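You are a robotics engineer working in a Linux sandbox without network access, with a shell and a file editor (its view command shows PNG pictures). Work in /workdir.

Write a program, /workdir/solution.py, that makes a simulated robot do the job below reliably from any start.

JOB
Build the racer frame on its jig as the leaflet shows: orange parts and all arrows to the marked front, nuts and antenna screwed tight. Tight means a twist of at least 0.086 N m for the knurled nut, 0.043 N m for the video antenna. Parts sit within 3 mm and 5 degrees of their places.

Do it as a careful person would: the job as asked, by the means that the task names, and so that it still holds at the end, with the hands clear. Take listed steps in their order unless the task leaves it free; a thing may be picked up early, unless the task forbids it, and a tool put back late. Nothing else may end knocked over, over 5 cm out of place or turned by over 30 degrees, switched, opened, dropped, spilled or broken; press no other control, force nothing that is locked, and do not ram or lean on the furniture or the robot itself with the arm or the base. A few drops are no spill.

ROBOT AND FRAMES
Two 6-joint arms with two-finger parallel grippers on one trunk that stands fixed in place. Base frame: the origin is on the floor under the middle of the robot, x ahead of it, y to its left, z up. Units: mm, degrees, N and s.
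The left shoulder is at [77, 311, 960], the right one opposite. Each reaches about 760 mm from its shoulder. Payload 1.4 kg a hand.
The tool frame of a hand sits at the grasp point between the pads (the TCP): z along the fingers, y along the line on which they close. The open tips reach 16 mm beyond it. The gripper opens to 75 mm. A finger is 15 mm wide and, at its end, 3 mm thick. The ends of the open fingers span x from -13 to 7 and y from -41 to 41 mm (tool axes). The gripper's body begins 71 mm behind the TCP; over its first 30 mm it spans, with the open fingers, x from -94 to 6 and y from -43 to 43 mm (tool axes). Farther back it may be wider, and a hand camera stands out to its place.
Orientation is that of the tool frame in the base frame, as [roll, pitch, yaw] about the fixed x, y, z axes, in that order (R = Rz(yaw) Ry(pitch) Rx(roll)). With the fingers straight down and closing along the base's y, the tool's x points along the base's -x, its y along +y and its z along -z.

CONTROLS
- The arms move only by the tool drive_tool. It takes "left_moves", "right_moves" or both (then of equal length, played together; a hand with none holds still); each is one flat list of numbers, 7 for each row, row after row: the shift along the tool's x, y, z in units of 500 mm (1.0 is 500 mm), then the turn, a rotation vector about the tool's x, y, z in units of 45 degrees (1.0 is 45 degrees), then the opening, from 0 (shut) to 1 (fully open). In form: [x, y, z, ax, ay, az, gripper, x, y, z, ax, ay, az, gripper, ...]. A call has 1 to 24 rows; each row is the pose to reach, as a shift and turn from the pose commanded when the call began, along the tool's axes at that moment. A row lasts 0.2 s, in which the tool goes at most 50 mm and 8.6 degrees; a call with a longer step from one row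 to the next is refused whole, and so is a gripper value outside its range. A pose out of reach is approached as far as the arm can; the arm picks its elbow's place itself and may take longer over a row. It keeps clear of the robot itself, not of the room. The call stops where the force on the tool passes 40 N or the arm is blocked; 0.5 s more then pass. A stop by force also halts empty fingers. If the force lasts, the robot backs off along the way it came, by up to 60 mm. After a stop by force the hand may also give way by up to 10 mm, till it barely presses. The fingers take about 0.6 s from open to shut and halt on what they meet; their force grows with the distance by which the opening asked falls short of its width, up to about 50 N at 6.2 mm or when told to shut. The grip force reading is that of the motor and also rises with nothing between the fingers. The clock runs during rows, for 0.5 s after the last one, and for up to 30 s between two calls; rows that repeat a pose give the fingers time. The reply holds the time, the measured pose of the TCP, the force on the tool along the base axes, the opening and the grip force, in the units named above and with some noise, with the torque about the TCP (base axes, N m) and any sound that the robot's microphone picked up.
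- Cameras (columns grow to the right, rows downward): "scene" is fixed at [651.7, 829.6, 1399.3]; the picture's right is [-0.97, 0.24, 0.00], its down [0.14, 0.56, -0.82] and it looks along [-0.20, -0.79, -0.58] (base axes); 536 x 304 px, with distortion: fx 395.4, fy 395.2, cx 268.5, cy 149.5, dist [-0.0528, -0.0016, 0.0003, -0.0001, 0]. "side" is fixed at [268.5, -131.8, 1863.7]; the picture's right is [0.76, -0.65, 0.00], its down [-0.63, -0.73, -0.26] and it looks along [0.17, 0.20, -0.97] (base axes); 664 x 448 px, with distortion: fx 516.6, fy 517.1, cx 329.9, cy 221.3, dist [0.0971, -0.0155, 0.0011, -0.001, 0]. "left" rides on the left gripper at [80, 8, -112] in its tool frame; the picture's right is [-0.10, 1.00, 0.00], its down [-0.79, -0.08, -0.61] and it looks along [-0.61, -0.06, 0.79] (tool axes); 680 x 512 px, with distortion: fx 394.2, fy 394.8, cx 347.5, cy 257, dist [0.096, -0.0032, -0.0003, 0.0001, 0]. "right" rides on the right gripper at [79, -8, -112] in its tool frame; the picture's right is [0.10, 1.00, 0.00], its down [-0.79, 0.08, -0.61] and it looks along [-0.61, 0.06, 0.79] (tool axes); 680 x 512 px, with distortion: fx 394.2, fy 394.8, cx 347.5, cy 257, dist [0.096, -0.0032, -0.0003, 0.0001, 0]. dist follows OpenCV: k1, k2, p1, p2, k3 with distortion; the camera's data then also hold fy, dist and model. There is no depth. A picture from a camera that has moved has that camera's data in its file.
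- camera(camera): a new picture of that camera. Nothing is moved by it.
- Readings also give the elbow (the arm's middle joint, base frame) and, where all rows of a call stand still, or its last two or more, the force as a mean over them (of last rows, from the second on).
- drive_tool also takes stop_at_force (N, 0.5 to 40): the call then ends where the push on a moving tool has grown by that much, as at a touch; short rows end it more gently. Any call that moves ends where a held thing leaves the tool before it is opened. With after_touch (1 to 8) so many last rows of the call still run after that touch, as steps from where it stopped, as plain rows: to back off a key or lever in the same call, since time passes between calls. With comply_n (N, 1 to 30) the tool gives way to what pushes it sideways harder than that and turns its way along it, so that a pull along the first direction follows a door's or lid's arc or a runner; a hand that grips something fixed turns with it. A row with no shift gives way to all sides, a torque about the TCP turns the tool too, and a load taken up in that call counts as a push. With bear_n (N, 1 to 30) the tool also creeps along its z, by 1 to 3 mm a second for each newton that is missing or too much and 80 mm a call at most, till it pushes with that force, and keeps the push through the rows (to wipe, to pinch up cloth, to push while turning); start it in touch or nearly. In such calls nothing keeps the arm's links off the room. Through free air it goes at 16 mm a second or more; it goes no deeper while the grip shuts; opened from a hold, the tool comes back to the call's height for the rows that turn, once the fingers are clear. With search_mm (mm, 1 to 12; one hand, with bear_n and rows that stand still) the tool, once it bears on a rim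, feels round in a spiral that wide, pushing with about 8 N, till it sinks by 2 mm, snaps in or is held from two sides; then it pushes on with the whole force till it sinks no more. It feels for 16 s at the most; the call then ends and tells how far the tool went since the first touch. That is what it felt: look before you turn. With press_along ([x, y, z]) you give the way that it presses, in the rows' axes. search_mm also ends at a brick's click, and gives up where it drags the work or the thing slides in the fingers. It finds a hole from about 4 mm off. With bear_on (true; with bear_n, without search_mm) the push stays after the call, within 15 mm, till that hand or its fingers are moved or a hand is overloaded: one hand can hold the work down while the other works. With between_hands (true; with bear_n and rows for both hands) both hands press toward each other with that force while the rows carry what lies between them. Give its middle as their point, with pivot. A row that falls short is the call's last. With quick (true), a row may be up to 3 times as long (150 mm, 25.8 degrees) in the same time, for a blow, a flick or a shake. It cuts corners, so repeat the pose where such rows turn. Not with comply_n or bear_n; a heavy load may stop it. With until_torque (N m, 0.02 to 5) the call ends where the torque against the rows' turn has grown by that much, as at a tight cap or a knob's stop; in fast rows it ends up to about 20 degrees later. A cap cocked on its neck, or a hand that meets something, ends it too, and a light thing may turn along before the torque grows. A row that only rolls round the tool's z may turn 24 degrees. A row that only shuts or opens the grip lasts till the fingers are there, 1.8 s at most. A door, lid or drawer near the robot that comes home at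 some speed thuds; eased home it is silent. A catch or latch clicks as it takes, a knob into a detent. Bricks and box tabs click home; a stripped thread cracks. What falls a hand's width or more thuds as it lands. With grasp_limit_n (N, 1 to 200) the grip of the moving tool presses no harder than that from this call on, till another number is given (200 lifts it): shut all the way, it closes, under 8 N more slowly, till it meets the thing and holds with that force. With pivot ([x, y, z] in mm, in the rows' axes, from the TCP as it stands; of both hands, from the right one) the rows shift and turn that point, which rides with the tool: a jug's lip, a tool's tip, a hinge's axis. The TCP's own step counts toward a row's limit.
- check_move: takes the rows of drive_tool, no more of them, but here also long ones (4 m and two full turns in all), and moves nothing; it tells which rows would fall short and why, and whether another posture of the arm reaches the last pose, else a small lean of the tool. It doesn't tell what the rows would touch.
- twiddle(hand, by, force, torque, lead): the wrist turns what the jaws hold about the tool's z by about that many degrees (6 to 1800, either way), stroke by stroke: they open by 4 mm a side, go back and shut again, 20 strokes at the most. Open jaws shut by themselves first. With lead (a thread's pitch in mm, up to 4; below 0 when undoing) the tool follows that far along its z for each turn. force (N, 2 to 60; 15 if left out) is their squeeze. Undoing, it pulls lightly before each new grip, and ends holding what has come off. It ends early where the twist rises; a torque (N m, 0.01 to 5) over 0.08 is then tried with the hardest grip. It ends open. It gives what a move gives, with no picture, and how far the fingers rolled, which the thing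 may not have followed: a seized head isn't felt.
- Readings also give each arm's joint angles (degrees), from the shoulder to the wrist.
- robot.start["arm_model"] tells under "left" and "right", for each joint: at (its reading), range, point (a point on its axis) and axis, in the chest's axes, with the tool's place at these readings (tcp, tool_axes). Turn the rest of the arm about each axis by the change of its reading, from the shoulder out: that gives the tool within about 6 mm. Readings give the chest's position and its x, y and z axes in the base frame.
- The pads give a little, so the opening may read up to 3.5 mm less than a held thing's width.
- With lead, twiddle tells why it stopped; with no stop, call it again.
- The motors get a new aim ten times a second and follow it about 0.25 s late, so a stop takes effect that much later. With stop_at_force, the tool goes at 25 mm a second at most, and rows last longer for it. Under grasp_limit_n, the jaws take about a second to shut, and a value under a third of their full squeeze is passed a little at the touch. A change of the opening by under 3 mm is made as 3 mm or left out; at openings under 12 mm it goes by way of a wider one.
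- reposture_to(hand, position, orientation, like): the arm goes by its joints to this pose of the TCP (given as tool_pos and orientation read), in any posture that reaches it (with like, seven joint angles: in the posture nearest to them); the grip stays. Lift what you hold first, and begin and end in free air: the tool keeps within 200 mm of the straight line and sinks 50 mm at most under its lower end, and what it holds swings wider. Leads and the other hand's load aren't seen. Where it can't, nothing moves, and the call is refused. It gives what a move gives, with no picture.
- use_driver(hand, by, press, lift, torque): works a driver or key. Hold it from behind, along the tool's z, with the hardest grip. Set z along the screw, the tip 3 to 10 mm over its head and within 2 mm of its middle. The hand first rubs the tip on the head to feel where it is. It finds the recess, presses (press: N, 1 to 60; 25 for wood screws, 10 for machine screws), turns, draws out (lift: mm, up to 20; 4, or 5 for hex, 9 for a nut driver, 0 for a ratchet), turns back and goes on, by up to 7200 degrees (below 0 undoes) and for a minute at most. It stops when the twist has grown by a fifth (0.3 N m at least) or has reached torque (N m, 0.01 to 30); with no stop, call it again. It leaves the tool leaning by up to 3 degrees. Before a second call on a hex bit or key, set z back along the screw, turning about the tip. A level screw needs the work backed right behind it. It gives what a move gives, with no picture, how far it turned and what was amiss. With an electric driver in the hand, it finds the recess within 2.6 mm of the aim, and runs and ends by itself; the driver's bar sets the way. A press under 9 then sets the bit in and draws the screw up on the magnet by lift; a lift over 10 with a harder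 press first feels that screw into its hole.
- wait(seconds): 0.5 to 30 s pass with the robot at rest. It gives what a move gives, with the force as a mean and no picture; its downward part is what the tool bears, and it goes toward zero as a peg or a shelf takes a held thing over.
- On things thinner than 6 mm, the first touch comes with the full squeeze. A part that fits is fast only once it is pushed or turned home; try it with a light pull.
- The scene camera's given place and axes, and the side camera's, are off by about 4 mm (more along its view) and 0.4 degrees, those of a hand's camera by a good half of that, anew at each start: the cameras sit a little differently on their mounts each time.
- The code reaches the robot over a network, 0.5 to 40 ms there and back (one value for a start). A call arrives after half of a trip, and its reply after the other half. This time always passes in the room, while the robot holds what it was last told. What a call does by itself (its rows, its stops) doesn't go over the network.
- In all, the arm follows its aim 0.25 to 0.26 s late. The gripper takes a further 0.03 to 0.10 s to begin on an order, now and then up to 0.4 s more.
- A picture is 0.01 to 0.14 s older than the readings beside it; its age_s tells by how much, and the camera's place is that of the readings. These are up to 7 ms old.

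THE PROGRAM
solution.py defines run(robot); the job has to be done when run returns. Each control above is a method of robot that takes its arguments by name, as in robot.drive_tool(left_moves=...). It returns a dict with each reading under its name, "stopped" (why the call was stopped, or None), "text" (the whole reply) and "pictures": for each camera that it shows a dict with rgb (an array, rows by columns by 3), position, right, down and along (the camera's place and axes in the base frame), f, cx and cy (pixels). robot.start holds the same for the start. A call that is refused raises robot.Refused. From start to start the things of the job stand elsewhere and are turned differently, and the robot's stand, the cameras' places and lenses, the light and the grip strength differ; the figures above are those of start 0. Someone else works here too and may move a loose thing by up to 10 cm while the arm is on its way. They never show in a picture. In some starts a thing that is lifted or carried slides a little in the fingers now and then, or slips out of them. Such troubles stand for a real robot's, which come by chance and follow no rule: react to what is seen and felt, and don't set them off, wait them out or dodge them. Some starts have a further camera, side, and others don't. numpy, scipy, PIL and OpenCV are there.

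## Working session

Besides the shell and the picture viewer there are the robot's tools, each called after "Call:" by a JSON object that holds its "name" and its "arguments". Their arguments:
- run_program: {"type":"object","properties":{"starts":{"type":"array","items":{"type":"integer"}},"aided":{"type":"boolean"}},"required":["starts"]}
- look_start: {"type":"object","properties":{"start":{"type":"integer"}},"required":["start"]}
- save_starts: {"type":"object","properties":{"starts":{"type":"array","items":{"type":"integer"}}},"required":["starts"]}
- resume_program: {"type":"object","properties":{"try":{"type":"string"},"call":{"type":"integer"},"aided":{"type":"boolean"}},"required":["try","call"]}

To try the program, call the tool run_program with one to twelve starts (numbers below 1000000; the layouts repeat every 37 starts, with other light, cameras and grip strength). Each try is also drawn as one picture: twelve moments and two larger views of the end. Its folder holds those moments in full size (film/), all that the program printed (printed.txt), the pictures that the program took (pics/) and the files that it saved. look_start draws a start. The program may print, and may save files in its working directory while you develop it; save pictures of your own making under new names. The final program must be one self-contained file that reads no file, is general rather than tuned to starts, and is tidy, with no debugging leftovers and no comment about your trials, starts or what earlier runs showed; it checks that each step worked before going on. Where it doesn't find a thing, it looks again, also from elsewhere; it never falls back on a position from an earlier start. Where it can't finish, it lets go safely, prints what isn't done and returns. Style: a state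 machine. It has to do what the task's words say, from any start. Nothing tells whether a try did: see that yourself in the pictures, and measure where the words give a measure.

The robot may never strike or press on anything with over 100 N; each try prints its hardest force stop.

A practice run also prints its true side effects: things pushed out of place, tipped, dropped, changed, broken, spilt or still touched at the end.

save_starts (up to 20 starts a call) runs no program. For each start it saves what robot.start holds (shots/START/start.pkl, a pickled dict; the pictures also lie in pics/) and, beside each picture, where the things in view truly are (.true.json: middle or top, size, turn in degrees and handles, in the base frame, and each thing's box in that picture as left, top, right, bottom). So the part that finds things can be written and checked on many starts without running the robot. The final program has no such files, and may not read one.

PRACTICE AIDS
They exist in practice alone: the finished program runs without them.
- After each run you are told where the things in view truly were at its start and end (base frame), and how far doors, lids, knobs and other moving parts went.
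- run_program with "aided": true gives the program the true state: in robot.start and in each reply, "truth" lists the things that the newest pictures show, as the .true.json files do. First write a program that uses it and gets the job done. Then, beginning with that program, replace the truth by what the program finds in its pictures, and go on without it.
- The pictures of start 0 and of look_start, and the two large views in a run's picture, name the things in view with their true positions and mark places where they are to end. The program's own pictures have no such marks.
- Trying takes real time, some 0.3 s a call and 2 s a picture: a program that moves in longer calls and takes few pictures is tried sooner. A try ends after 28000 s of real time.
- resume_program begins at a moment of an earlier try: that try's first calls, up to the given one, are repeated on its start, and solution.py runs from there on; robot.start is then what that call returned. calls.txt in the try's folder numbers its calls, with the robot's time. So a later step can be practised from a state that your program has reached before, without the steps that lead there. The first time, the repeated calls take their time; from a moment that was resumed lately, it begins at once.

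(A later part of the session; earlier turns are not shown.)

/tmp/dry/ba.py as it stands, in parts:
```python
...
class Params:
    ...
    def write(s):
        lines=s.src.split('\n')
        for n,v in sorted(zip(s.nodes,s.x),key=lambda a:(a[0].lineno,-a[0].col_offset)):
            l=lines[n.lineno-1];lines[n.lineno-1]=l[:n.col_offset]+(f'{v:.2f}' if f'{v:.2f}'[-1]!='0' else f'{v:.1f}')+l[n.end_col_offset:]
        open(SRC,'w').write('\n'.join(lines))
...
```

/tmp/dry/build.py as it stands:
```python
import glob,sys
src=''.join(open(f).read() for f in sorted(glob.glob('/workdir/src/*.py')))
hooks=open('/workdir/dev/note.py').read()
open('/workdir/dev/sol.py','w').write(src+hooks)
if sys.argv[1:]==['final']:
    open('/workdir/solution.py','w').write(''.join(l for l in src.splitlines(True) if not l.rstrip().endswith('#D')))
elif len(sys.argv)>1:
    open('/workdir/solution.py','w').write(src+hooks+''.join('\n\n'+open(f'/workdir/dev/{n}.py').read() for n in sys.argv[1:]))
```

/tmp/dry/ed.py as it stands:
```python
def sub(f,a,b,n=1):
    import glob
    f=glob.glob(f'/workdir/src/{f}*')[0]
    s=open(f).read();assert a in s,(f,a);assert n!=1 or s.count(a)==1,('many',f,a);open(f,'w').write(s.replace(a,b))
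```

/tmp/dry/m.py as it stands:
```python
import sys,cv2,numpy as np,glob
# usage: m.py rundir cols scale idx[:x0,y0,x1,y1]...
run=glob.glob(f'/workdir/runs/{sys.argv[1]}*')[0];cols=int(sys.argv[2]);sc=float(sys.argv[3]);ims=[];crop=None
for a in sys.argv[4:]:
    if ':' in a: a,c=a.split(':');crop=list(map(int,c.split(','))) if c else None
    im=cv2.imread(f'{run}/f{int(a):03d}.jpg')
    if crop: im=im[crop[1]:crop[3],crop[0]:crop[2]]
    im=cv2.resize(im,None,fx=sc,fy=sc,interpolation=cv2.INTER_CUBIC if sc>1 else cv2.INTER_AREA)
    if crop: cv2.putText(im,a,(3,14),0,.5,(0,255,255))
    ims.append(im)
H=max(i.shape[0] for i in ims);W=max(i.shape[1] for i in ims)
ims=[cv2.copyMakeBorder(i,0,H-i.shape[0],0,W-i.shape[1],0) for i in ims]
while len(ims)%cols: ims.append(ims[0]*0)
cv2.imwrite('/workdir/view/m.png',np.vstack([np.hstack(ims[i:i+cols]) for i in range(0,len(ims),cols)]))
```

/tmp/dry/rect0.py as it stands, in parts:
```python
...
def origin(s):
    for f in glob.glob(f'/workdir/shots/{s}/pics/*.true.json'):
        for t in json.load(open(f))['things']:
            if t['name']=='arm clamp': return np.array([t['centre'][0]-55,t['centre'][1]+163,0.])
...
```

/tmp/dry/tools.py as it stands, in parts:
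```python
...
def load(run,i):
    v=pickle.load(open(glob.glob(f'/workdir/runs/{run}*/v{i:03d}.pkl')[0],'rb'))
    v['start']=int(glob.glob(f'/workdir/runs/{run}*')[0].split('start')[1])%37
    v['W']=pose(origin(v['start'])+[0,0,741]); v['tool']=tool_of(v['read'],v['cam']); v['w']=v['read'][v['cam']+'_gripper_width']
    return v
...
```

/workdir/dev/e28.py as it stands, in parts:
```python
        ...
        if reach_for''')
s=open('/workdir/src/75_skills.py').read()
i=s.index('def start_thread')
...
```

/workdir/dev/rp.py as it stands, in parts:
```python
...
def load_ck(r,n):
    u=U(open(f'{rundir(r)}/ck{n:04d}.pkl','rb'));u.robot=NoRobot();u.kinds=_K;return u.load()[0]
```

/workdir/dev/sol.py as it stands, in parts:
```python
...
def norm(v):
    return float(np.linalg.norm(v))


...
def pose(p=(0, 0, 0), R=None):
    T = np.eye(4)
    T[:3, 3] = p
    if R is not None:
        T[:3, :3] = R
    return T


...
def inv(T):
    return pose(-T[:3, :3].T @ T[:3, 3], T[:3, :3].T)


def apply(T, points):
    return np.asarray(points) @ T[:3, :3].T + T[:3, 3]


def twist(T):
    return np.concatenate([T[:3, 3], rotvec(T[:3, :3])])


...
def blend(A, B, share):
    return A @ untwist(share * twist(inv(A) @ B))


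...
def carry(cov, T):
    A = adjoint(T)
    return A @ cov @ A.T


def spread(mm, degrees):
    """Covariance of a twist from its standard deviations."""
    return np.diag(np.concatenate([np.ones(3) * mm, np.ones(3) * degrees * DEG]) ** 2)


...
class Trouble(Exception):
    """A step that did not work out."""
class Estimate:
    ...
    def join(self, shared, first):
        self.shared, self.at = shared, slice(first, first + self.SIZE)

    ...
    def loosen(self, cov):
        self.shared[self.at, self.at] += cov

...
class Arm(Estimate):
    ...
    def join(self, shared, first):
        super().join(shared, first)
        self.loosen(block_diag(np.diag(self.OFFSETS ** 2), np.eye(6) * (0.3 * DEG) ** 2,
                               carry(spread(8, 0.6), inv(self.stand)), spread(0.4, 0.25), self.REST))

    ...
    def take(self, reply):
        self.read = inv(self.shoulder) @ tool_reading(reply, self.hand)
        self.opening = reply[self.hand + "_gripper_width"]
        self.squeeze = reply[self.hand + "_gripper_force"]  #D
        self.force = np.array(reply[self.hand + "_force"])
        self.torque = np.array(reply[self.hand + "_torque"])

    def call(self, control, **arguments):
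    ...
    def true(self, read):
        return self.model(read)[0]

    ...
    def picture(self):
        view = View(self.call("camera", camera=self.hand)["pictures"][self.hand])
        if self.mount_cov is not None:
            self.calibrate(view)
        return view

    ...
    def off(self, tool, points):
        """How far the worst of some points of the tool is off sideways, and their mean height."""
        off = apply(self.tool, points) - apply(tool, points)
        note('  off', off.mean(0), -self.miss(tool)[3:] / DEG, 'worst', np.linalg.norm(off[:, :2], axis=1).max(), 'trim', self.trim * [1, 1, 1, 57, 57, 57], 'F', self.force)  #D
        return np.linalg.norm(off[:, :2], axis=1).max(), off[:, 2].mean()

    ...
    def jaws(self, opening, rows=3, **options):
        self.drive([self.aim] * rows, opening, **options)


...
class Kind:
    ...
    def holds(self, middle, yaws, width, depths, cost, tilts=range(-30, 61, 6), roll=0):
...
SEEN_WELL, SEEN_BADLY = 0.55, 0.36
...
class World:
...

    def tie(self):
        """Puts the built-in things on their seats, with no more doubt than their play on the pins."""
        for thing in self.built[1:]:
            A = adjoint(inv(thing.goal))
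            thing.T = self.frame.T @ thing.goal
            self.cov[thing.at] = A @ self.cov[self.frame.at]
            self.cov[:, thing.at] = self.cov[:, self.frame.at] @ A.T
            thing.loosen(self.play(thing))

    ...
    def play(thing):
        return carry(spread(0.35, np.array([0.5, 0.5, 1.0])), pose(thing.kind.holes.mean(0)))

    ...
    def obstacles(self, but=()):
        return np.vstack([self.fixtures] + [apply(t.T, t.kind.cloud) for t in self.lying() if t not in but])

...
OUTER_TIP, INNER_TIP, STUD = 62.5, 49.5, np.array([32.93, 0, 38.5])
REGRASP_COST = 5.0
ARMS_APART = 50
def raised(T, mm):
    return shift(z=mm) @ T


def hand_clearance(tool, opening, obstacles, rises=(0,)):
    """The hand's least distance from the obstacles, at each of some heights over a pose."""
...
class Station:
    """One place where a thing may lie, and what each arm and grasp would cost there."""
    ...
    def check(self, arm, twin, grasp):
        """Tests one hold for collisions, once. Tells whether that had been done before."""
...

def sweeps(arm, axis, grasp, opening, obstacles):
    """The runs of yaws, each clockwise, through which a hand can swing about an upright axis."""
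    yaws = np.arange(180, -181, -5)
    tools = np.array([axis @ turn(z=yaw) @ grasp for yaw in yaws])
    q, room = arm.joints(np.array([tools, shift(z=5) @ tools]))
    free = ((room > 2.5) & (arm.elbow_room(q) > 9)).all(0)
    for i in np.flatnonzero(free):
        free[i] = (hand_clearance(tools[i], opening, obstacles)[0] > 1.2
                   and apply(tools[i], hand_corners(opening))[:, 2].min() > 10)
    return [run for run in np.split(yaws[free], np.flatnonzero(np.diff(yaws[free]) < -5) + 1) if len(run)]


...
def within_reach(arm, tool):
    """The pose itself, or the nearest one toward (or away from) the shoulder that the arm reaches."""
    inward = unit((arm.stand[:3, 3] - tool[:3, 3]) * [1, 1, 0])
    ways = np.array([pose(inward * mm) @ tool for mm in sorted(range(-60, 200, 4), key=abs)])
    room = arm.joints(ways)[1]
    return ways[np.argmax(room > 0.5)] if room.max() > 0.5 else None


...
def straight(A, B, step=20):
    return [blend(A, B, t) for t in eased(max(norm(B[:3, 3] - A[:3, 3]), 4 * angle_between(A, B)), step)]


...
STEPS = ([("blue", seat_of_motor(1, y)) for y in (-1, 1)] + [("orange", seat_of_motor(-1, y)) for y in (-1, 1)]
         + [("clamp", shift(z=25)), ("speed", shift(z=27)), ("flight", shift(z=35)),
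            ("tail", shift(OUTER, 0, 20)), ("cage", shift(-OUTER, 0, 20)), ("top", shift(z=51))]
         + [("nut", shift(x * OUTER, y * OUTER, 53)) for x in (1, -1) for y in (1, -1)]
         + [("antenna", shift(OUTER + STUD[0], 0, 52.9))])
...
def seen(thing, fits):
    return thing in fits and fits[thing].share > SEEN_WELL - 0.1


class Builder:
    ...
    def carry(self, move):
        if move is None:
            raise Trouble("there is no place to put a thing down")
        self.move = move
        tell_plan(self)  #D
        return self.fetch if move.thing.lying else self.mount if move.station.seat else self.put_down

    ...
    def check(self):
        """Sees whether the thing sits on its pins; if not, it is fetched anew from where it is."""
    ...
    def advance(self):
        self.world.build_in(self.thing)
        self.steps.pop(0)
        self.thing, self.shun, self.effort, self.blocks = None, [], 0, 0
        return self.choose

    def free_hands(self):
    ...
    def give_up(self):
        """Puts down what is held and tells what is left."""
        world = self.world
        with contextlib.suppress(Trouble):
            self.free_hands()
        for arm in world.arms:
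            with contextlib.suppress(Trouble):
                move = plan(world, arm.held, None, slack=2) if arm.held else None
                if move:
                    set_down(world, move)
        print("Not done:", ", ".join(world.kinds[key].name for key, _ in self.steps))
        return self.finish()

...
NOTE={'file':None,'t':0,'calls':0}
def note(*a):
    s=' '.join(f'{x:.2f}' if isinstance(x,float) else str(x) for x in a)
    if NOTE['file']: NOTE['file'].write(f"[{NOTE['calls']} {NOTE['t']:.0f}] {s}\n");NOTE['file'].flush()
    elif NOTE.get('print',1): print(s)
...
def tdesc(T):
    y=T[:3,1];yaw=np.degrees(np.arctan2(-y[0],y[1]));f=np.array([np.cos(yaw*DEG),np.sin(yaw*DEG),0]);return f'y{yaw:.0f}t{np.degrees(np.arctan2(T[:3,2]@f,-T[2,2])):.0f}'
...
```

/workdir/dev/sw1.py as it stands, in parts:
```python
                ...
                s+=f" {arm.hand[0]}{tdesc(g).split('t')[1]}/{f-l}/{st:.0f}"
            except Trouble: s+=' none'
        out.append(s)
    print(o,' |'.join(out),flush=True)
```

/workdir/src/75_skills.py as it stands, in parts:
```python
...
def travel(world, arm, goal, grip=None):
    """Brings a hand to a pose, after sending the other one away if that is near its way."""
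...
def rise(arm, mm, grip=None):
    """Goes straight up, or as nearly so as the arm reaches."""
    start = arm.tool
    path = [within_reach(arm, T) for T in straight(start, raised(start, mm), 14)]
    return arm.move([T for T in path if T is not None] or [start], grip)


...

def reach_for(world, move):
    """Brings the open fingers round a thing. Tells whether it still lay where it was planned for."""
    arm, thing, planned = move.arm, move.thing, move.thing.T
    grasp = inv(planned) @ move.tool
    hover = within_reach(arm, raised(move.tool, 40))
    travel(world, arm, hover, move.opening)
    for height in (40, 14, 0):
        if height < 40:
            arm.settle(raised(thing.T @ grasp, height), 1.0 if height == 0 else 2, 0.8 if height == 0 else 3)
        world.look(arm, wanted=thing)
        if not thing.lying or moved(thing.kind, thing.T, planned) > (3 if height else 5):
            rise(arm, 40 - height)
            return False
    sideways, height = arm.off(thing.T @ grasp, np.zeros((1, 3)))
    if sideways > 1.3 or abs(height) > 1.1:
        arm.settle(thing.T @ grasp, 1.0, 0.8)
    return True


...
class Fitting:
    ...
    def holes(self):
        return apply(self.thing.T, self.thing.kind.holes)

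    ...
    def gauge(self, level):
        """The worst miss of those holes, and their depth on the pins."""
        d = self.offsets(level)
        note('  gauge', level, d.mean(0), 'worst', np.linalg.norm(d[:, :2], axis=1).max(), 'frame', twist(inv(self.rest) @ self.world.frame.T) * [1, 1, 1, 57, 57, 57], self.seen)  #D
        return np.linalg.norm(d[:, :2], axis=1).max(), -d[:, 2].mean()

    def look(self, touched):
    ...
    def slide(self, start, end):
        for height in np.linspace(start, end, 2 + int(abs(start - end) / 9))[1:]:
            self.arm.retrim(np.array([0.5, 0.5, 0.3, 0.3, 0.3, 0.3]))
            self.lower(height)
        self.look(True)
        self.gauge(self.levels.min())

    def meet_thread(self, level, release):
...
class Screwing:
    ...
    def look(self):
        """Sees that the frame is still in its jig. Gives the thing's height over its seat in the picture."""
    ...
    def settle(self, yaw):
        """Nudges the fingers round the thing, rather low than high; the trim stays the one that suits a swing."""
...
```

```bash
cd /workdir; ls start0/pics shots | head -30; python3 - <<'E'
import json,glob
f=sorted(glob.glob('/workdir/shots/0/pics/*scene*.true.json'))[0]
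d=json.load(open(f))
for t in (d if isinstance(d,list) else d.get('things',d)): print(t)
E
```

```text
shots:
0
1
10
11
12
13
130
134
14
144
15
16
17
18
19
2
20
21
22
23
24
25
26
27
28
29
3
30
31
{'name': 'orange motor arm', 'centre': [462.0, 262.0, 769.0], 'size': [116.0, 28.0, 40.0], 'yaw': -90.0, 'tilt': 0, 'foot_top_z': [749.0, 789.0], 'box': [277, 210, 299, 257]}
{'name': 'orange motor arm', 'centre': [590.0, 262.0, 769.0], 'size': [116.0, 28.0, 40.0], 'yaw': -90.0, 'tilt': 0, 'foot_top_z': [749.0, 789.0], 'box': [220, 220, 238, 269]}
{'name': 'blue motor arm', 'centre': [526.0, 262.0, 769.0], 'size': [116.0, 28.0, 40.0], 'yaw': -90.0, 'tilt': 0, 'foot_top_z': [749.0, 789.0], 'box': [249, 215, 268, 263]}
{'name': 'blue motor arm', 'centre': [654.0, 262.0, 769.0], 'size': [116.0, 28.0, 40.0], 'yaw': -90.0, 'tilt': 0, 'foot_top_z': [749.0, 789.0], 'box': [190, 226, 206, 276]}
{'name': 'arm clamp', 'centre': [643.0, -138.0, 750.0], 'size': [74.0, 82.0, 2.0], 'yaw': -90.0, 'tilt': 0, 'foot_top_z': [749.0, 751.0], 'box': [174, 139, 203, 155]}
{'name': 'speed controller', 'centre': [553.0, -138.0, 752.0], 'size': [40.0, 40.0, 8.0], 'yaw': 0.0, 'tilt': 0, 'foot_top_z': [748.0, 756.0], 'box': [211, 137, 227, 147]}
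{'name': 'flight controller', 'centre': [553.0, -214.0, 752.0], 'size': [38.0, 38.0, 8.0], 'yaw': -90.0, 'tilt': 0, 'foot_top_z': [748.0, 756.0], 'box': [209, 124, 222, 134]}
{'name': 'camera cage', 'centre': [466.0, -124.0, 756.0], 'size': [67.0, 50.0, 31.0], 'yaw': -54.0, 'tilt': 0, 'foot_top_z': [741.0, 772.0], 'box': [236, 131, 258, 149]}
{'name': 'tail mount', 'centre': [501.0, -339.0, 751.0], 'size': [67.0, 47.0, 39.0], 'yaw': -81.0, 'tilt': 6, 'foot_top_z': [728.0, 774.0], 'box': [217, 100, 236, 114]}
{'name': 'top plate', 'centre': [643.0, -242.0, 751.0], 'size': [74.0, 82.0, 4.0], 'yaw': -90.0, 'tilt': 0, 'foot_top_z': [749.0, 753.0], 'box': [171, 121, 199, 136]}
{'name': 'knurled nut', 'centre': [443.0, 106.0, 746.0], 'size': [15.0, 15.0, 10.0], 'yaw': -90.0, 'tilt': 0, 'foot_top_z': [741.0, 751.0], 'box': [274, 187, 281, 193]}
{'name': 'knurled nut', 'centre': [443.0, 52.0, 746.0], 'size': [15.0, 15.0, 10.0], 'yaw': -90.0, 'tilt': 0, 'foot_top_z': [741.0, 751.0], 'box': [269, 174, 275, 181]}
{'name': 'knurled nut', 'centre': [443.0, -2.0, 746.0], 'size': [15.0, 15.0, 10.0], 'yaw': -90.0, 'tilt': 0, 'foot_top_z': [741.0, 751.0], 'box': [264, 162, 270, 168]}
{'name': 'knurled nut', 'centre': [443.0, -56.0, 746.0], 'size': [15.0, 15.0, 10.0], 'yaw': -90.0, 'tilt': 0, 'foot_top_z': [741.0, 751.0], 'box': [259, 151, 265, 156]}
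{'name': 'video antenna', 'centre': [553.0, -275.0, 768.0], 'size': [17.0, 17.0, 54.0], 'yaw': -90.0, 'tilt': 0, 'foot_top_z': [741.0, 795.0], 'box': [209, 106, 215, 123]}
```

View /workdir/start0/pics/000_side.png

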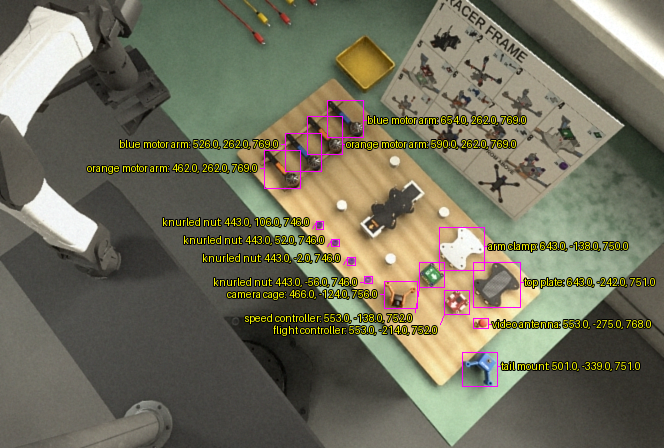

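```bash
cd /workdir/dev; cat dry.py; cat rp.py; cat note.py; cat cfg.json; cat ed.py; cat an_end.py
```

```text
"""dry run of the whole state machine on an ideal robot"""
import sys;sys.path.insert(0,'dev')
from fake import *
import traceback,os
class Dry:
    class Refused(Exception): pass
    def __init__(s,w,start): s.w=w;s.start=start;s.p={h:tool_reading(start,h) for h in('left','right')};s.o={'left':75.,'right':75.};s.t=0;s.n=0
    def check_move(s,**k): return {'text':'every row is in reach'}
    def drive_tool(s,quick=False,until_torque=None,**k):
        stop=None;s.n+=1
        for h in s.p:
            if h+'_moves' not in k: continue
            r=np.array(k[h+'_moves']).reshape(-1,7);assert 1<=len(r)<=24,len(r);s.t+=.2*len(r)+.5
            Ts=[s.p[h]]+[s.p[h]@untwist(np.r_[x[:3]*500,x[3:6]*45*DEG]) for x in r]
            for A,B in zip(Ts,Ts[1:]): assert norm(A[:3,3]-B[:3,3])<=50*(1+2*quick) and angle_between(A,B)<=8.6*(1+2*quick),('step',norm(A[:3,3]-B[:3,3]),angle_between(A,B))
            a_=[a for a in s.w.arms if a.hand==h][0];room=backward(inv(a_.shoulder)@np.array(Ts))[1].min()
            if room<-.5: LOG.append(f'LIMIT {h} {room:.1f} '+traceback.extract_stack()[-5].name+' '+traceback.extract_stack()[-6].name)
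            s.p[h]=Ts[-1];o=r[-1,6]*75
            if until_torque: s.p[h]=Ts[6];stop='torque'
            b=s.b;arm=[a for a in s.w.arms if a.hand==h][0]
            if o<1: o=(arm.held.width if arm.held else b.thing.kind.widths[0 if b.thing.goal is not None else b.move.grasp])-1
            s.o[h]=o
        out={'stopped':stop,'text':''}
        for h,T in s.p.items():
            from scipy.spatial.transform import Rotation as Ro
            out.update({h+'_tool_pos':T[:3,3],h+'_orientation':Ro.from_matrix(T[:3,:3]).as_euler('xyz',degrees=True),h+'_gripper_width':s.o[h],h+'_force':np.zeros(3),h+'_torque':np.zeros(3),h+'_gripper_force':0})
        return out
class Fit: share=1.0;edges=[0]
def look(w,*arms,wanted=None):
    w.robot.t+=.8*len(arms);return {t:Fit for t in [w.frame]+w.things if t.T is not None}
sol.World.look=look
LOG=[]
def nt(*a):
    s=' '.join(f'{x:.1f}' if isinstance(x,float) else str(x) for x in a)
    if s.startswith(('TROUBLE','NOTE sweep','PLAN')) or 'route' in s and a[5]<-3: LOG.append(s)
sol.note=nt
def dry(s,verbose=False):
    w=fake_world(s);r=Dry(w,w.robot.start);w.robot=r
    for a in w.arms: a.robot=r;a.errors[3]=float(os.environ.get('OFF3',0))*DEG
    b=Builder.__new__(Builder);_W=sol.World;sol.World=lambda r:w;b.__init__(r);sol.World=_W;r.b=b
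    keys={k for k,_ in STEPS};miss=[t.kind for t in w.missing()]
    for k in miss: b.steps.remove([x for x in b.steps if w.kinds[x[0]] is k][-1])
    LOG.clear();t0=time.process_time()
    try: b.run(b.survey)
    except Exception: traceback.print_exc()
    picks=sum('PLAN' in l and 'held' not in l for l in LOG)
    print('start',s,'missing',[k.name for k in miss],'left',len(b.steps),'sim',round(r.t),'cpu',round(time.process_time()-t0),'calls',r.n,'picks',picks,flush=True)
    for l in LOG:
        if verbose or not l.startswith(('PLAN','NOTE')): print('    ',l[:150])
    print('    ',[l[11:] for l in LOG if 'sweep' in l])
if __name__=='__main__':
    for s in sys.argv[1:]: dry(int(s.rstrip('v')),s.endswith('v'))
"""replay of saved looks"""
import sys,glob,pickle,io,zlib,types,os,time
import numpy as np
src=open('/workdir/dev/sol.py').read()+open('/workdir/dev/hook.py').read().replace('World.look=look','').replace('def checkpoint','def _checkpoint')
exec(compile(src,'sol','exec'),globals())
from rect0 import origin
_K=all_kinds()
class NoRobot:
    def camera(s,camera): return {'pictures':{camera:s.pic[camera]}}
def rundir(r): return (glob.glob(f'/workdir/runs/{r}') or glob.glob(f'/workdir/runs/{r}*'))[0]
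def load_look(r,n):
    b,pic,truth=pickle.load(open(f'{rundir(r)}/l{n:03d}.pkl','rb'));pic={k:{**p,'rgb':cv2.imdecode(p['rgb'],1)} for k,p in pic.items()}
    u=U(io.BytesIO(zlib.decompress(b)));u.robot=NoRobot();u.robot.pic=pic;u.robot.truth=truth;u.kinds=_K
    w,arm,wanted=u.load();w.board=board_shape();return w,arm,wanted
def load_ck(r,n):
    u=U(open(f'{rundir(r)}/ck{n:04d}.pkl','rb'));u.robot=NoRobot();u.kinds=_K;return u.load()[0]


np.set_printoptions(precision=2,suppress=True,linewidth=200)
NOTE={'file':None,'t':0,'calls':0}
def note(*a):
    s=' '.join(f'{x:.2f}' if isinstance(x,float) else str(x) for x in a)
    if NOTE['file']: NOTE['file'].write(f"[{NOTE['calls']} {NOTE['t']:.0f}] {s}\n");NOTE['file'].flush()
    elif NOTE.get('print',1): print(s)
FILM={'n':0,'dir':None}
def film(view,guesses,arm,world):
    if not FILM['dir']: return
    im=cv2.resize(view.rgb[...,::-1],None,fx=1.5,fy=1.5,interpolation=cv2.INTER_CUBIC)
    for g in guesses:
        col=(255,255,0) if g.share>.55 else (0,255,255) if g.share>.36 else (255,0,255)
        for u,w in ((view.project(apply(g.T,g.edges[:,:3]))+.5)*1.5).astype(int):
            if 0<=u<im.shape[1] and 0<=w<im.shape[0]: im[w,u]=col
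    im=np.ascontiguousarray(im[::-1,::-1]);cv2.putText(im,f"{FILM['n']} call {NOTE['calls']} {arm.hand}",(3,16),0,.55,(0,255,255))
    cv2.imwrite(f"{FILM['dir']}/f{FILM['n']:03d}.jpg",im,[1,92]);note('  film',FILM['n']);FILM['n']+=1
def checkpoint(builder,state): pass
def tdesc(T):
    y=T[:3,1];yaw=np.degrees(np.arctan2(-y[0],y[1]));f=np.array([np.cos(yaw*DEG),np.sin(yaw*DEG),0]);return f'y{yaw:.0f}t{np.degrees(np.arctan2(T[:3,2]@f,-T[2,2])):.0f}'
def tell_plan(b):
    m,th=b.move,b.move.thing;G=inv(th.T) if th.holder else th.kind.grasps[m.grasp]
    note('PLAN',th.kind.name,f"cost {m.cost:.1f} {m.arm.hand} G{G[:3,3].round(1)} "+(tdesc(m.tool)+f' open {m.opening}' if m.tool is not None else 'held')+f" > {tdesc(m.place@G)} "+(f"seat rel {m.detail}" if m.station.seat else f"@{m.place[0,3]:.0f},{m.place[1,3]:.0f}"))
def trace(arm,aims): pass
def true_turn(thing,world):
    tr=getattr(world.robot,'truth',None) or [];b=[t for t in tr if t['name']=='top plate']
    if not b: return ''
    ts=[t for t in tr if t['name']==thing.kind.name and norm((np.array(t['centre'])-b[0]['centre']-thing.goal[:3,3])[:2])<12]
    return ' '.join(f"TRUE z{t['centre'][2]:.0f} y{t['yaw']:.0f} t{t['tilt']}" for t in ts)+' arms '+' '.join(f"{wrap(4*t['yaw']-180)/4:.0f}" for t in tr if 'motor' in t['name'])
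{"max_wall":7000}
def sub(f,a,b,n=1):
    import glob
    f=glob.glob(f'/workdir/src/{f}*')[0]
    s=open(f).read();assert a in s,(f,a);assert n!=1 or s.count(a)==1,('many',f,a);open(f,'w').write(s.replace(a,b))
import sys,re,glob
for d in sorted(glob.glob(f'/workdir/runs/{sys.argv[1]}_start*')):
    out=[];y0=None;done=True
    for l in open(d+'/log.txt'):
        if 'first turn' in l: first=min(150,-float(l.split()[-1]));y0=None;done=False;st=[]
        m=re.search(r'TRUE z(\d+) y(-?\d+)',l)
        if m and not done:
            if y0 is None: y0=int(m[2])+first
            if 'tighten' in l: st.append(('T' if 'True' in l else 'F')+str(int((int(m[2])-y0+180)%360-180)))
        if 'NOTE screwed' in l and not done: out.append(','.join(st[-3:]));done=True
    print(d[-8:],' | '.join(out))
```

```bash
cd /workdir; for s in 134 144 148 151 155 157 158 164 168 169 179 182; do echo -n "$s $((s%37)) "; ls runs/030_start$s/ck*.pkl | tail -1; tail -3 runs/030_start$s/calls.txt | cut -c1-120; done; df -h . | tail -1; cat src/80_job.py | sed -n 1,70p
```

```text
134 23 runs/030_start134/ck0964.pkl
964 1593.1 s drive_tool
965 1598.7 s drive_tool
966 1599.8 s drive_tool
144 33 runs/030_start144/ck1174.pkl
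1174 1857.0 s drive_tool
1175 1862.6 s drive_tool
1176 1866.0 s drive_tool
148 0 runs/030_start148/ck1317.pkl
1317 2092.7 s drive_tool
1318 2098.4 s drive_tool
1319 2102.0 s drive_tool
151 3 runs/030_start151/ck1095.pkl
1095 1715.8 s drive_tool
1096 1721.4 s drive_tool
1097 1724.0 s drive_tool
155 7 runs/030_start155/ck1265.pkl
1265 1937.6 s drive_tool
1266 1943.2 s drive_tool
1267 1946.3 s drive_tool
157 9 runs/030_start157/ck1194.pkl
1194 1908.5 s drive_tool
1195 1914.1 s drive_tool
1196 1917.2 s drive_tool
158 10 runs/030_start158/ck1235.pkl
1235 1840.0 s drive_tool
1236 1845.5 s drive_tool
1237 1847.7 s drive_tool
164 16 runs/030_start164/ck1283.pkl
1283 1857.7 s drive_tool
1284 1863.2 s drive_tool
1285 1863.9 s drive_tool
168 20 runs/030_start168/ck1282.pkl
1282 1947.6 s drive_tool
1283 1953.2 s drive_tool
1284 1956.8 s drive_tool
169 21 runs/030_start169/ck0981.pkl
981 1522.3 s drive_tool
982 1527.9 s drive_tool
983 1528.6 s drive_tool
179 31 runs/030_start179/ck1160.pkl
1160 1758.4 s drive_tool
1161 1764.2 s drive_tool
1162 1766.5 s drive_tool
182 34 runs/030_start182/ck0883.pkl
883 1418.1 s drive_tool
884 1423.8 s drive_tool
885 1425.3 s drive_tool
/dev/vda        252G   35G   47G  43% /


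# ---------------------------------------------------------------- the job

def seat_of_motor(x, y):
    return shift(80 * x, 80 * y, 20) @ turn(z=math.degrees(math.atan2(y, x)))


STEPS = ([("blue", seat_of_motor(1, y)) for y in (-1, 1)] + [("orange", seat_of_motor(-1, y)) for y in (-1, 1)]
         + [("clamp", shift(z=25)), ("speed", shift(z=27)), ("flight", shift(z=35)),
            ("tail", shift(OUTER, 0, 20)), ("cage", shift(-OUTER, 0, 20)), ("top", shift(z=51))]
         + [("nut", shift(x * OUTER, y * OUTER, 53)) for x in (1, -1) for y in (1, -1)]
         + [("antenna", shift(OUTER + STUD[0], 0, 52.9))])
SURVEY = [(1, 0, 0), (1, 0, -250), (1, -160, -270), (0, 0, 0), (0, -50, 230), (0, -140, 60)]
SEARCH = np.array(list(itertools.product((-140, 10), range(-330, 331, 132))), float)


def seen(thing, fits):
    return thing in fits and fits[thing].share > SEEN_WELL - 0.1


class Builder:
    """The job as a state machine: each state does one thing and returns the next state."""

    PATIENCE = 90

    def __init__(self, robot):
        self.world = World(robot)
        self.steps = list(STEPS)
        self.thing = self.move = None
        self.lookups, self.shun = [], []
        self.effort = self.blocks = 0
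        self.misfit = False

    def run(self, state):
        while state:
            checkpoint(self, state)  #D
            try:
                self.effort += 1
                state = state()
            except Trouble as trouble:
                note('TROUBLE', trouble)  #D
                self.effort += 5
                state = self.recover
            if state and self.effort > self.PATIENCE:
                state = self.give_up

    def view(self, arm, x, y, distance=300, wanted=None):
        """Looks at a point of the board. Gives the fits."""
        tool = viewpoint(arm, (x, y, 0), distance)
        if tool is None:
            return {}
        travel(self.world, arm, tool, None if arm.held else OPEN)
        return self.world.look(arm, wanted=wanted)

    def survey(self):
        for side, x, y in SURVEY:
            self.view(self.world.arms[side], x, y)
        return self.choose

    def choose(self):
        """Plans the next carry."""
        if not self.steps:
            return self.finish
        world, (key, seat) = self.world, self.steps[0]
        for arm in world.arms:
            if arm.held and (self.misfit or arm.held.kind is not world.kinds[key]):
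                return self.carry(plan(world, arm.held, None))
        world.kept_clear = None
        if self.thing and self.thing.goal is not None:
```

```bash
cd /workdir/dev; cat > t_centre.py <<'E'
from rp import *
NOTE['print']=0
for d in sorted(glob.glob('/workdir/runs/030_start*')):
    r=os.path.basename(d);n=int(sorted(glob.glob(d+'/ck*.pkl'))[-1][-8:-4]);b=load_ck(r,n);w=b.world
    out=[]
    for thing,(key,seat) in zip(w.built[1:5],STEPS):
        kind=thing.kind;res=[]
        for contact in [((0,0,15),(0,15,-15,30,-30,180,165,195,150,210),27.6,(6.5,),0),((0,0,35),(0,15,-15,30,-30,180,165,195,150,210),3.6,(5,),0,range(-30,73,6))]:
            rows=list(kind.holds(*contact));G=np.array([x[0] for x in rows]);W=np.array([x[1] for x in rows])
            st=Station(thing,w.frame.T@seat,w.arms,G,W,w.obstacles(but=[thing]),0)
            st.cost+=25*(1-np.abs(G[:,1,1]))
            txt='none'
            while np.isfinite(st.cost.min()):
                a,t,g=np.unravel_index(st.cost.argmin(),st.cost.shape)
                if st.check(a,t,g):
                    T=st.tools[t,g];ob=w.obstacles(but=[thing]);ob=ob[ob[:,2]>21]
                    txt=f"{w.arms[a].hand[0]} {tdesc(T)} c{st.cost.min():.1f} gap{hand_clearance(T,W[g]+16,ob,(0,10,20,40)).min():.0f}";break
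            res.append(txt)
        out.append(' / '.join(res))
    print(r[-3:],origin(int(r.split('start')[1])%37)[:2] if 0 else json.load(open('origins.json'))[int(r.split('start')[1])%37][:2]);print('    '+'\n    '.join(out))
E
python3 t_centre.py
```

```text
134 [488.0, -25.0]
    r y-30t36 c2.1 gap2 / r y-30t36 c2.0 gap9
    l y30t36 c3.0 gap2 / r y45t42 c2.0 gap4
    r y45t12 c0.3 gap22 / r y45t12 c0.3 gap22
    l y-45t18 c0.3 gap22 / l y-45t18 c0.3 gap22
144 [538.0, 25.0]
    r y-15t42 c5.6 gap7 / r y-15t48 c5.4 gap14
    none / l y15t54 c6.0 gap6
    r y45t18 c0.4 gap22 / r y45t18 c0.4 gap22
    l y-45t24 c0.4 gap22 / l y-45t24 c0.5 gap22
148 [588.0, 25.0]
    none / r y-15t54 c7.6 gap6
    none / l y15t54 c5.9 gap6
    r y45t24 c0.4 gap22 / r y45t24 c0.5 gap22
    l y-45t18 c0.4 gap22 / l y-45t24 c0.5 gap22
151 [538.0, 25.0]
    r y-15t42 c5.5 gap8 / l y-30t48 c3.8 gap6
    l y15t42 c4.8 gap7 / l y30t48 c3.1 gap6
    r y45t18 c0.3 gap22 / r y45t18 c0.4 gap22
    l y-45t18 c0.3 gap22 / l y-45t18 c0.4 gap22
155 [588.0, 25.0]
    none / r y-15t54 c7.4 gap6
    none / l y15t54 c5.8 gap5
    r y45t24 c0.5 gap22 / r y45t24 c0.6 gap22
    l y-45t18 c0.4 gap22 / l y-45t24 c0.4 gap22
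157 [588.0, -25.0]
    none / r y-15t54 c5.7 gap6
    none / l y15t54 c7.2 gap5
    r y45t18 c0.3 gap22 / r y45t18 c0.4 gap22
    l y-45t24 c0.4 gap22 / l y-45t24 c0.5 gap22
158 [588.0, -125.0]
    r y-15t42 c4.9 gap8 / r y-30t48 c3.0 gap6
    none / r y30t48 c3.4 gap6
    r y45t18 c0.3 gap22 / r y45t18 c0.4 gap22
    l y-45t30 c0.8 gap22 / l y-45t36 c0.9 gap22
164 [438.0, -25.0]
    r y-45t24 c0.5 gap19 / r y-45t24 c0.6 gap22
    r y45t30 c0.9 gap10 / r y45t36 c0.9 gap13
    r y45t0 c0.3 gap22 / r y45t0 c0.3 gap22
    l y-45t6 c0.3 gap22 / l y-45t6 c0.3 gap22
168 [588.0, 25.0]
    none / none
    none / l y15t48 c5.7 gap13
    r y45t30 c0.7 gap22 / r y45t30 c0.7 gap22
    l y-45t18 c0.3 gap22 / l y-45t18 c0.4 gap22
169 [438.0, 25.0]
    l y-45t30 c1.0 gap10 / l y-45t36 c1.0 gap13
    l y45t24 c0.6 gap19 / l y45t24 c0.7 gap22
    r y45t6 c0.3 gap22 / r y45t6 c0.3 gap22
    l y-45t-0 c0.3 gap22 / l y-45t6 c0.3 gap22
179 [538.0, 75.0]
    l y-30t42 c4.6 gap2 / l y-30t48 c2.8 gap6
    l y30t36 c3.2 gap2 / l y30t42 c2.5 gap6
    r y45t18 c0.3 gap22 / r y45t18 c0.4 gap22
    l y-45t18 c0.3 gap22 / l y-45t18 c0.3 gap22
182 [438.0, -75.0]
    r y-45t18 c0.4 gap22 / r y-45t18 c0.4 gap22
    r y45t30 c0.6 gap9 / r y45t30 c0.7 gap20
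    r y45t0 c0.3 gap22 / r y45t0 c0.3 gap22
    r y135t0 c0.3 gap22 / l y-45t12 c0.3 gap22
```

```bash
cd /workdir/dev; cat > e31.py <<'E'
from ed import sub
sub('60','''    def tie(self):''','''    def set_free(self, thing):
        """A thing on the frame is followed on its own again; it may have turned anywhere within its play."""
        if thing in self.built:
            self.built.remove(thing)
        thing.loosen(carry(spread(0.3, np.array([0.3, 0.3, 2.2])), pose(thing.kind.holes.mean(0))))

    def tie(self):''')
sub('70','''def sweeps(arm, axis''','''def centring_hold(world, thing, seat):
    """The arm and the grasp with which the fingers shut across a motor's shaft, where that belongs."""
    yaws = [end + slant for end in (0, 180) for slant in range(-45, 46, 15)]
    rows = thing.kind.holds(SHAFT, yaws, SHAFT_WIDTH, (5,), 0, range(-30, 73, 6))
    grasps, widths, _, _ = (np.array(column) for column in zip(*rows))
    station = Station(thing, world.frame.T @ seat, world.arms, grasps, widths, world.obstacles(but=[thing]), -1.5)
    station.cost += 25 * (1 - np.abs(grasps[:, 1, 1]))
    while np.isfinite(station.cost.min()):
        arm, twin, grasp = np.unravel_index(station.cost.argmin(), station.cost.shape)
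        if station.check(arm, twin, grasp):
            return world.arms[arm], grasps[grasp]
    raise Trouble(f"no hand reaches the {thing.kind.name}")


def sweeps(arm, axis''')
sub('70','''REGRASP_COST = 5.0''','''SHAFT, SHAFT_WIDTH = (0, 0, 35), 3.6
REGRASP_COST = 5.0''')
s=open('/workdir/src/75_skills.py').read()
s+='''

class Centring:
    """Sets a motor arm straight in its play: the fingers close in on its shaft from both sides."""

    OPENING = 20

    def __init__(self, world, thing, seat):
        self.world, self.thing, self.seat = world, thing, seat
        self.arm, self.grasp = centring_hold(world, thing, seat)
        self.shaft = apply(inv(self.grasp), [SHAFT])
        note('NOTE centring', self.arm.hand, tdesc(self.tool_at(0)), seat[:2, 3])  #D

    def tool_at(self, height):
        return raised(self.world.frame.T @ self.seat, height) @ self.grasp

    def measure(self):
        """How far the motor stands from its place in a new picture."""
        world, thing = self.world, self.thing
        fits = world.look(self.arm, wanted=thing)
        note('NOTE motor', twist(inv(world.frame.T @ self.seat) @ thing.T) * [1, 1, 1, 57, 57, 57], getattr(fits.get(thing), 'share', 0), [(t['centre'][:2], t['yaw']) for t in getattr(world.robot, 'truth', None) or [] if 'motor' in t['name']])  #D
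        return norm((inv(world.frame.T @ self.seat) @ thing.T)[:2, 3]) if seen(thing, fits) else math.inf

    def pinch(self):
        world, arm, thing = self.world, self.arm, self.thing
        for height, across in ((14, 2), (0, 1)):
            arm.settle(self.tool_at(height), across, 2, 4, self.shaft)
            world.look(arm, wanted=thing)
        sideways, height = arm.off(self.tool_at(0), self.shaft)
        if sideways > 0.7 or abs(height) > 2:
            arm.settle(self.tool_at(0), 0.7, 2, 6, self.shaft)
        arm.jaws(SHAFT_WIDTH + 0.5)
        note('NOTE pinched', arm.opening, arm.squeeze, arm.force, arm.off(self.tool_at(0), self.shaft))  #D
        arm.jaws(self.OPENING)
        thing.T = blend(thing.T, world.frame.T @ self.seat, 0.8)
        world.set_free(thing)
        rise(arm, 30)

    def run(self):
        """Tells whether the motor arm is straight in the end."""
        travel(self.world, self.arm, within_reach(self.arm, self.tool_at(35)), self.OPENING)
        if self.measure() < 1.4:
            return True
        self.pinch()
        return self.measure() < 1.9
'''
s=s.replace('''def reach_for(world, move):''','''def seen(thing, fits):
    return thing in fits and fits[thing].share > SEEN_WELL - 0.1


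def reach_for(world, move):''')
s=s.replace('''        self.gauge(self.levels.min())
''','''        self.gauge(self.levels.min())  #D
''')
open('/workdir/src/75_skills.py','w').write(s)
sub('80','''def seen(thing, fits):
    return thing in fits and fits[thing].share > SEEN_WELL - 0.1


''','')
sub('80','''        self.lookups, self.shun = [], []
''','''        self.lookups, self.shun, self.motors = [], [], []
''')
sub('80','''            return self.finish
        world, (key, seat)''','''            return self.straighten if self.motors else self.finish
        world, (key, seat)''')
sub('80','''        self.steps.pop(0)
        self.thing, self.shun, self.effort, self.blocks = None, [], 0, 0
        return self.choose
''','''        key, seat = self.steps.pop(0)
        if key in ("blue", "orange"):
            self.motors.append((self.thing, seat))
        self.thing, self.shun, self.effort, self.blocks = None, [], 0, 0
        return self.choose

    def straighten(self):
        """Screwing shakes the motor arms round on their pins, so at the end each is measured and set straight."""
        for thing, _ in self.motors:
            self.world.set_free(thing)
        self.motors.append(self.motors.pop(0))
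        self.effort += 5
        if Centring(self.world, *self.motors[-1]).run():
            self.motors.pop()
        return self.choose
''')
sub('80','''        print("Not done:", ", ".join(world.kinds[key].name for key, _ in self.steps))''','''        print("Not done:", ", ".join([world.kinds[key].name for key, _ in self.steps] + ["setting the motor arms straight"]))''')
sub('80','''            except Trouble as trouble:
                note('TROUBLE', trouble)  #D''','''            except Trouble:
                note('TROUBLE', __import__('sys').exc_info()[1])  #D''')
sub('40','''        self.force = np.array(reply[self.hand + "_force"])
        self.torque = np.array(reply[self.hand + "_torque"])
''','''        self.force = np.array(reply[self.hand + "_force"])  #D
        self.torque = np.array(reply[self.hand + "_torque"])  #D
''')
E
python3 e31.py; python3 build.py; grep -n "\.force\|\.torque\|\.squeeze" ../src/*.py | grep -v '#D$'; grep -n "TROUBLE\|PLAN\|STATE\|make way" ../runs/030_start155/log.txt | sed -n 1,45p | cut -c1-170
```

```text
../src/75_skills.py:394:            turned, firm = self.stroke(100, 8, self.thread.squeeze, until_torque=self.thread.torque)
2:[0 0] STATE survey wall 2 cpu 2
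73:[15 35] STATE choose wall 65 cpu 16
75:[15 35] PLAN blue motor arm cost 15.7 left G[-4.7 -4.7 24.4] y-45t42 open 40.6 > y30t42 @-67,129
76:[15 35] STATE fetch wall 69 cpu 18
94:[25 50] STATE choose wall 101 cpu 20
96:[25 50] PLAN blue motor arm cost 13.2 left G[-6.5 -6.6 22.2] held > y-31t43 @-89,-173
97:[25 50] STATE put_down wall 105 cpu 22
112:[37 72] STATE choose wall 143 cpu 24
114:[37 72] PLAN blue motor arm cost 7.0 right G[-3.8 -6.5 23.7] y-15t48 open 40.6 > y15t48 seat rel 0.0
115:[37 72] STATE fetch wall 143 cpu 24
134:[48 97] STATE choose wall 184 cpu 27
136:[48 97] STATE make_way wall 185 cpu 28
137:[48 97] NOTE make way blue motor arm 0
138:[48 97] TROUBLE there is no place to put a thing down
139:[48 97] STATE recover wall 187 cpu 30
142:[51 103] STATE choose wall 197 cpu 30
144:[51 103] STATE make_way wall 198 cpu 31
145:[51 103] NOTE make way blue motor arm 1
146:[51 103] TROUBLE there is no place to put a thing down
147:[51 103] STATE recover wall 200 cpu 33
150:[53 108] STATE choose wall 207 cpu 33
152:[53 108] STATE make_way wall 211 cpu 34
153:[53 108] NOTE make way blue motor arm 2
154:[53 108] TROUBLE there is no place to put a thing down
155:[53 108] STATE recover wall 213 cpu 35
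158:[55 112] STATE choose wall 220 cpu 36
160:[55 112] STATE make_way wall 222 cpu 37
161:[55 112] NOTE make way blue motor arm 3
162:[55 112] TROUBLE there is no place to put a thing down
163:[55 112] STATE recover wall 224 cpu 39
167:[56 112] STATE choose wall 229 cpu 39
169:[56 112] PLAN blue motor arm cost 3.3 right G[ -4.9 -10.8  25.2] held > y15t47 seat rel 0.0
170:[56 112] STATE mount wall 229 cpu 39
222:[83 143] STATE check wall 299 cpu 44
228:[85 143] STATE advance wall 302 cpu 45
229:[85 143] STATE choose wall 302 cpu 45
231:[85 143] PLAN blue motor arm cost 10.7 left G[-36.8   0.   17.7] y-90t6 open 25.4 > y30t6 @-82,162
232:[85 143] STATE fetch wall 307 cpu 49
251:[96 160] STATE choose wall 337 cpu 51
253:[96 160] PLAN blue motor arm cost 11.7 left G[-37.9  -0.   15.4] held > y30t9 @-82,162
254:[96 160] STATE put_down wall 339 cpu 52
265:[105 177] STATE choose wall 373 cpu 54
267:[105 177] PLAN blue motor arm cost 4.3 left G[-3.3  5.7 24.4] y-29t42 open 40.6 > y-15t42 seat rel 0.0
268:[105 177] STATE fetch wall 374 cpu 54
294:[122 198] STATE choose wall 409 cpu 56
```

```bash
cd /workdir/dev; sed -n 114,170p ../runs/030_start155/log.txt | cut -c1-220; cat m.py
```

```text
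[37 72] PLAN blue motor arm cost 7.0 right G[-3.8 -6.5 23.7] y-15t48 open 40.6 > y15t48 seat rel 0.0
[37 72] STATE fetch wall 143 cpu 24
[37 72]   route right to [ -96.42 -170.1    63.09] spare 0.00 height None rows 17
[37 72]   route left to [-327.03  440.8   233.01] spare 8.00 height 233.01 rows 39
[39 84]   off [ 0.81 -0.72 -1.41] [ 0.21 -0.42 -0.18] worst 1.08 trim [ 0.23 -1.15 -0.87 -0.15 -0.46  0.1 ] F [-0.2 -0.2  1.1]
[40 89]   off [ 0.59 -1.37  2.64] [ 0.06 -0.23  0.16] worst 1.50 trim [-0.47  0.04  0.39  0.12 -0.04 -0.03] F [0.2 0.1 0.5]
[41 89]   rival blue motor arm 0.58 0.47
[41 89] look right board 0.71 298 moved [-0.59  1.51  0.85 -0.16 -0.05 -0.04] botto:0.72/1.0/140 blue :0.69/0.4/299 arm c:0.79/1.0/391 top p:0.75/1.0/503 speed:0.59/0.3/382 fligh:0.69/0.5/557 camer:0.64/0.6/235 video:0.8
[41 89]   film 12
[42 91]   off [-0.34 -1.08  0.86] [0.32 0.29 0.16] worst 1.13 trim [-0.62  0.39 -0.27  0.1   0.02 -0.07] F [-0.5  0.2  1.3]
[43 91] look right board 0.61 289 moved [-0.39  0.08 -0.1   0.02 -0.    0.02] botto:0.72/1.0/122 blue :0.68/1.0/150 arm c:0.64/1.0/308 top p:0.70/1.0/350 speed:0.52/0.3/313 fligh:0.70/0.4/436 camer:0.59/0.8/481 video:0.8
[43 91]   film 13
[44 93]   off [-0.51 -0.5   0.52] [0.41 0.28 0.13] worst 0.72 trim [-0.62  0.39 -0.27  0.1   0.02 -0.07] F [-0.6 -0.7  0.2]
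[45 93] look right board 0.59 195 moved [-0.01  0.13  0.13 -0.09 -0.02  0.03] botto:0.82/0.0/118 blue :0.83/1.0/126 arm c:0.58/1.0/186 top p:0.65/0.0/230 speed:0.65/0.0/23 fligh:0.60/0.4/257 camer:0.62/0.8/445 video:0.86
[45 93]   film 14
[45 93]   off [-0.57 -0.45  0.48] [0.62 0.42 0.45] worst 0.73 trim [-0.62  0.39 -0.27  0.1   0.02 -0.07] F [-0.6 -0.7  0.2]
[46 96] gripped blue motor arm 26.80 for 27.60
[48 97]   jumped blue motor arm 0.47 0.58 [  3.75   1.11  -2.7  -16.24  -0.73  -6.11]
[48 97] look right board 0.62 258 moved [-1.13 -0.87 -0.03  0.07 -0.07  0.03] botto:0.70/1.0/119 blue :0.58/0.8/305 arm c:0.65/1.0/199 top p:0.74/1.0/314 speed:0.58/0.2/126 fligh:0.73/0.5/540 camer:0.62/0.7/481 video:0.8
[48 97]   film 15
[48 97] STATE choose wall 184 cpu 27
[48 97] TRUTH bottom 0.1,0.0,-0.1,0d; orange 0.6,3.3,-0.3,-0d; orange -0.2,2.5,0.2,0d; blue m -0.2,2.4,0.1,0d; arm cl 0.4,-0.2,-0.4,0d; top pl 0.3,0.2,-0.3,-0d; speed  0.3,-0.2,-0.0,-0d; flight 0.3,-0.0,-0.1,-0d; camera 
[48 97] STATE make_way wall 185 cpu 28
[48 97] NOTE make way blue motor arm 0
[48 97] TROUBLE there is no place to put a thing down
[48 97] STATE recover wall 187 cpu 30
[51 103] look right board 0.62 299 moved [ 0.06 -0.21  0.08  0.01  0.    0.07] botto:0.71/1.0/137 blue :0.61/0.9/416 arm c:0.49/0.8/249 top p:0.65/0.9/513 speed:0.64/0.3/476 fligh:0.68/0.4/559 camer:0.70/0.6/185 video:0.
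[51 103]   film 16
[51 103] STATE choose wall 197 cpu 30
[51 103] TRUTH bottom 0.2,-0.2,0.0,0d; orange 0.6,3.3,-0.3,-0d; orange -0.2,2.5,0.2,0d; blue m -0.2,2.4,0.1,0d; arm cl 0.5,-0.2,-0.2,0d; top pl 0.3,0.1,-0.3,0d; speed  0.4,-0.1,-0.0,-0d; flight 0.3,0.0,-0.1,-0d; camera 0
[51 103] STATE make_way wall 198 cpu 31
[51 103] NOTE make way blue motor arm 1
[51 103] TROUBLE there is no place to put a thing down
[51 103] STATE recover wall 200 cpu 33
[53 108] look right board 0.53 232 moved [-0.03 -0.33  0.19  0.1   0.01 -0.01] botto:0.71/0.9/98 blue :0.61/1.0/418 arm c:0.79/1.0/384 top p:0.71/1.0/545 speed:0.73/0.3/461 fligh:0.73/0.4/565 video:0.86/0.6/216
[53 108]   film 17
[53 108] STATE choose wall 207 cpu 33
[53 108] TRUTH bottom 0.3,-0.4,-0.1,0d; orange 0.6,3.3,-0.3,-0d; orange -0.2,2.5,0.2,0d; blue m -0.2,2.4,0.1,0d; arm cl 0.4,-0.2,-0.3,0d; top pl 0.3,0.0,-0.4,-0d; speed  0.4,-0.1,0.0,-0d; flight 0.3,0.0,-0.0,0d; camera 0
[53 108] STATE make_way wall 211 cpu 34
[53 108] NOTE make way blue motor arm 2
[53 108] TROUBLE there is no place to put a thing down
[53 108] STATE recover wall 213 cpu 35
[55 112] look right board 0.71 256 moved [ 0.08 -0.08 -0.03  0.    0.03  0.01] botto:0.81/1.0/119 blue :0.58/0.9/417 arm c:0.77/1.0/390 top p:0.74/1.0/547 speed:0.70/0.3/398 fligh:0.75/0.4/568 video:0.85/0.6/217
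[55 112]   film 18
[55 112] STATE choose wall 220 cpu 36
[55 112] TRUTH bottom 0.3,-0.2,-0.1,0d; orange 0.6,3.3,-0.3,-0d; orange -0.2,2.5,0.2,0d; blue m -0.2,2.4,0.1,0d; arm cl 0.4,-0.1,-0.3,0d; top pl 0.3,-0.0,-0.4,-0d; speed  0.4,-0.1,0.0,-0d; flight 0.3,-0.0,-0.0,0d; camera
[55 112] STATE make_way wall 222 cpu 37
[55 112] NOTE make way blue motor arm 3
[55 112] TROUBLE there is no place to put a thing down
[55 112] STATE recover wall 224 cpu 39
[56 112]   jumped blue motor arm 0.49 0.73 [-3.08  2.26  2.41 17.33  0.77  6.58]
[56 112] look right board 0.73 253 moved [ 0.07 -0.06  0.05  0.01  0.02 -0.  ] botto:0.81/1.0/123 blue :0.73/0.7/408 arm c:0.74/1.0/397 top p:0.73/1.0/547 speed:0.69/0.3/389 fligh:0.71/0.5/569 video:0.86/0.6/217
[56 112]   film 19
[56 112] STATE choose wall 229 cpu 39
[56 112] TRUTH bottom 0.2,-0.1,-0.1,0d; orange 0.6,3.3,-0.3,-0d; orange -0.2,2.5,0.2,0d; blue m -0.2,2.4,0.1,0d; arm cl 0.4,-0.1,-0.3,0d; top pl 0.3,-0.0,-0.4,-0d; speed  0.5,-0.1,0.0,-0d; flight 0.3,-0.0,-0.0,0d; camera
[56 112] PLAN blue motor arm cost 3.3 right G[ -4.9 -10.8  25.2] held > y15t47 seat rel 0.0
[56 112] STATE mount wall 229 cpu 39
import sys,cv2,numpy as np,glob
# usage: m.py rundir cols scale idx[:x0,y0,x1,y1]...
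run=(glob.glob(f'/workdir/runs/{sys.argv[1]}') or glob.glob(f'/workdir/runs/{sys.argv[1]}*'))[0];cols=int(sys.argv[2]);sc=float(sys.argv[3]);ims=[];crop=None
for a in sys.argv[4:]:
    if ':' in a: a,c=a.split(':');crop=list(map(int,c.split(','))) if c else None
    im=cv2.imread(f'{run}/f{int(a):03d}.jpg')
    if crop: im=im[crop[1]:crop[3],crop[0]:crop[2]]
    im=cv2.resize(im,None,fx=sc,fy=sc,interpolation=cv2.INTER_CUBIC if sc>1 else cv2.INTER_AREA)
    if crop: cv2.putText(im,a,(3,14),0,.5,(0,255,255))
    ims.append(im)
H=max(i.shape[0] for i in ims);W=max(i.shape[1] for i in ims)
ims=[cv2.copyMakeBorder(i,0,H-i.shape[0],0,W-i.shape[1],0) for i in ims]
while len(ims)%cols: ims.append(ims[0]*0)
cv2.imwrite('/workdir/view/m.png',np.vstack([np.hstack(ims[i:i+cols]) for i in range(0,len(ims),cols)]))
```

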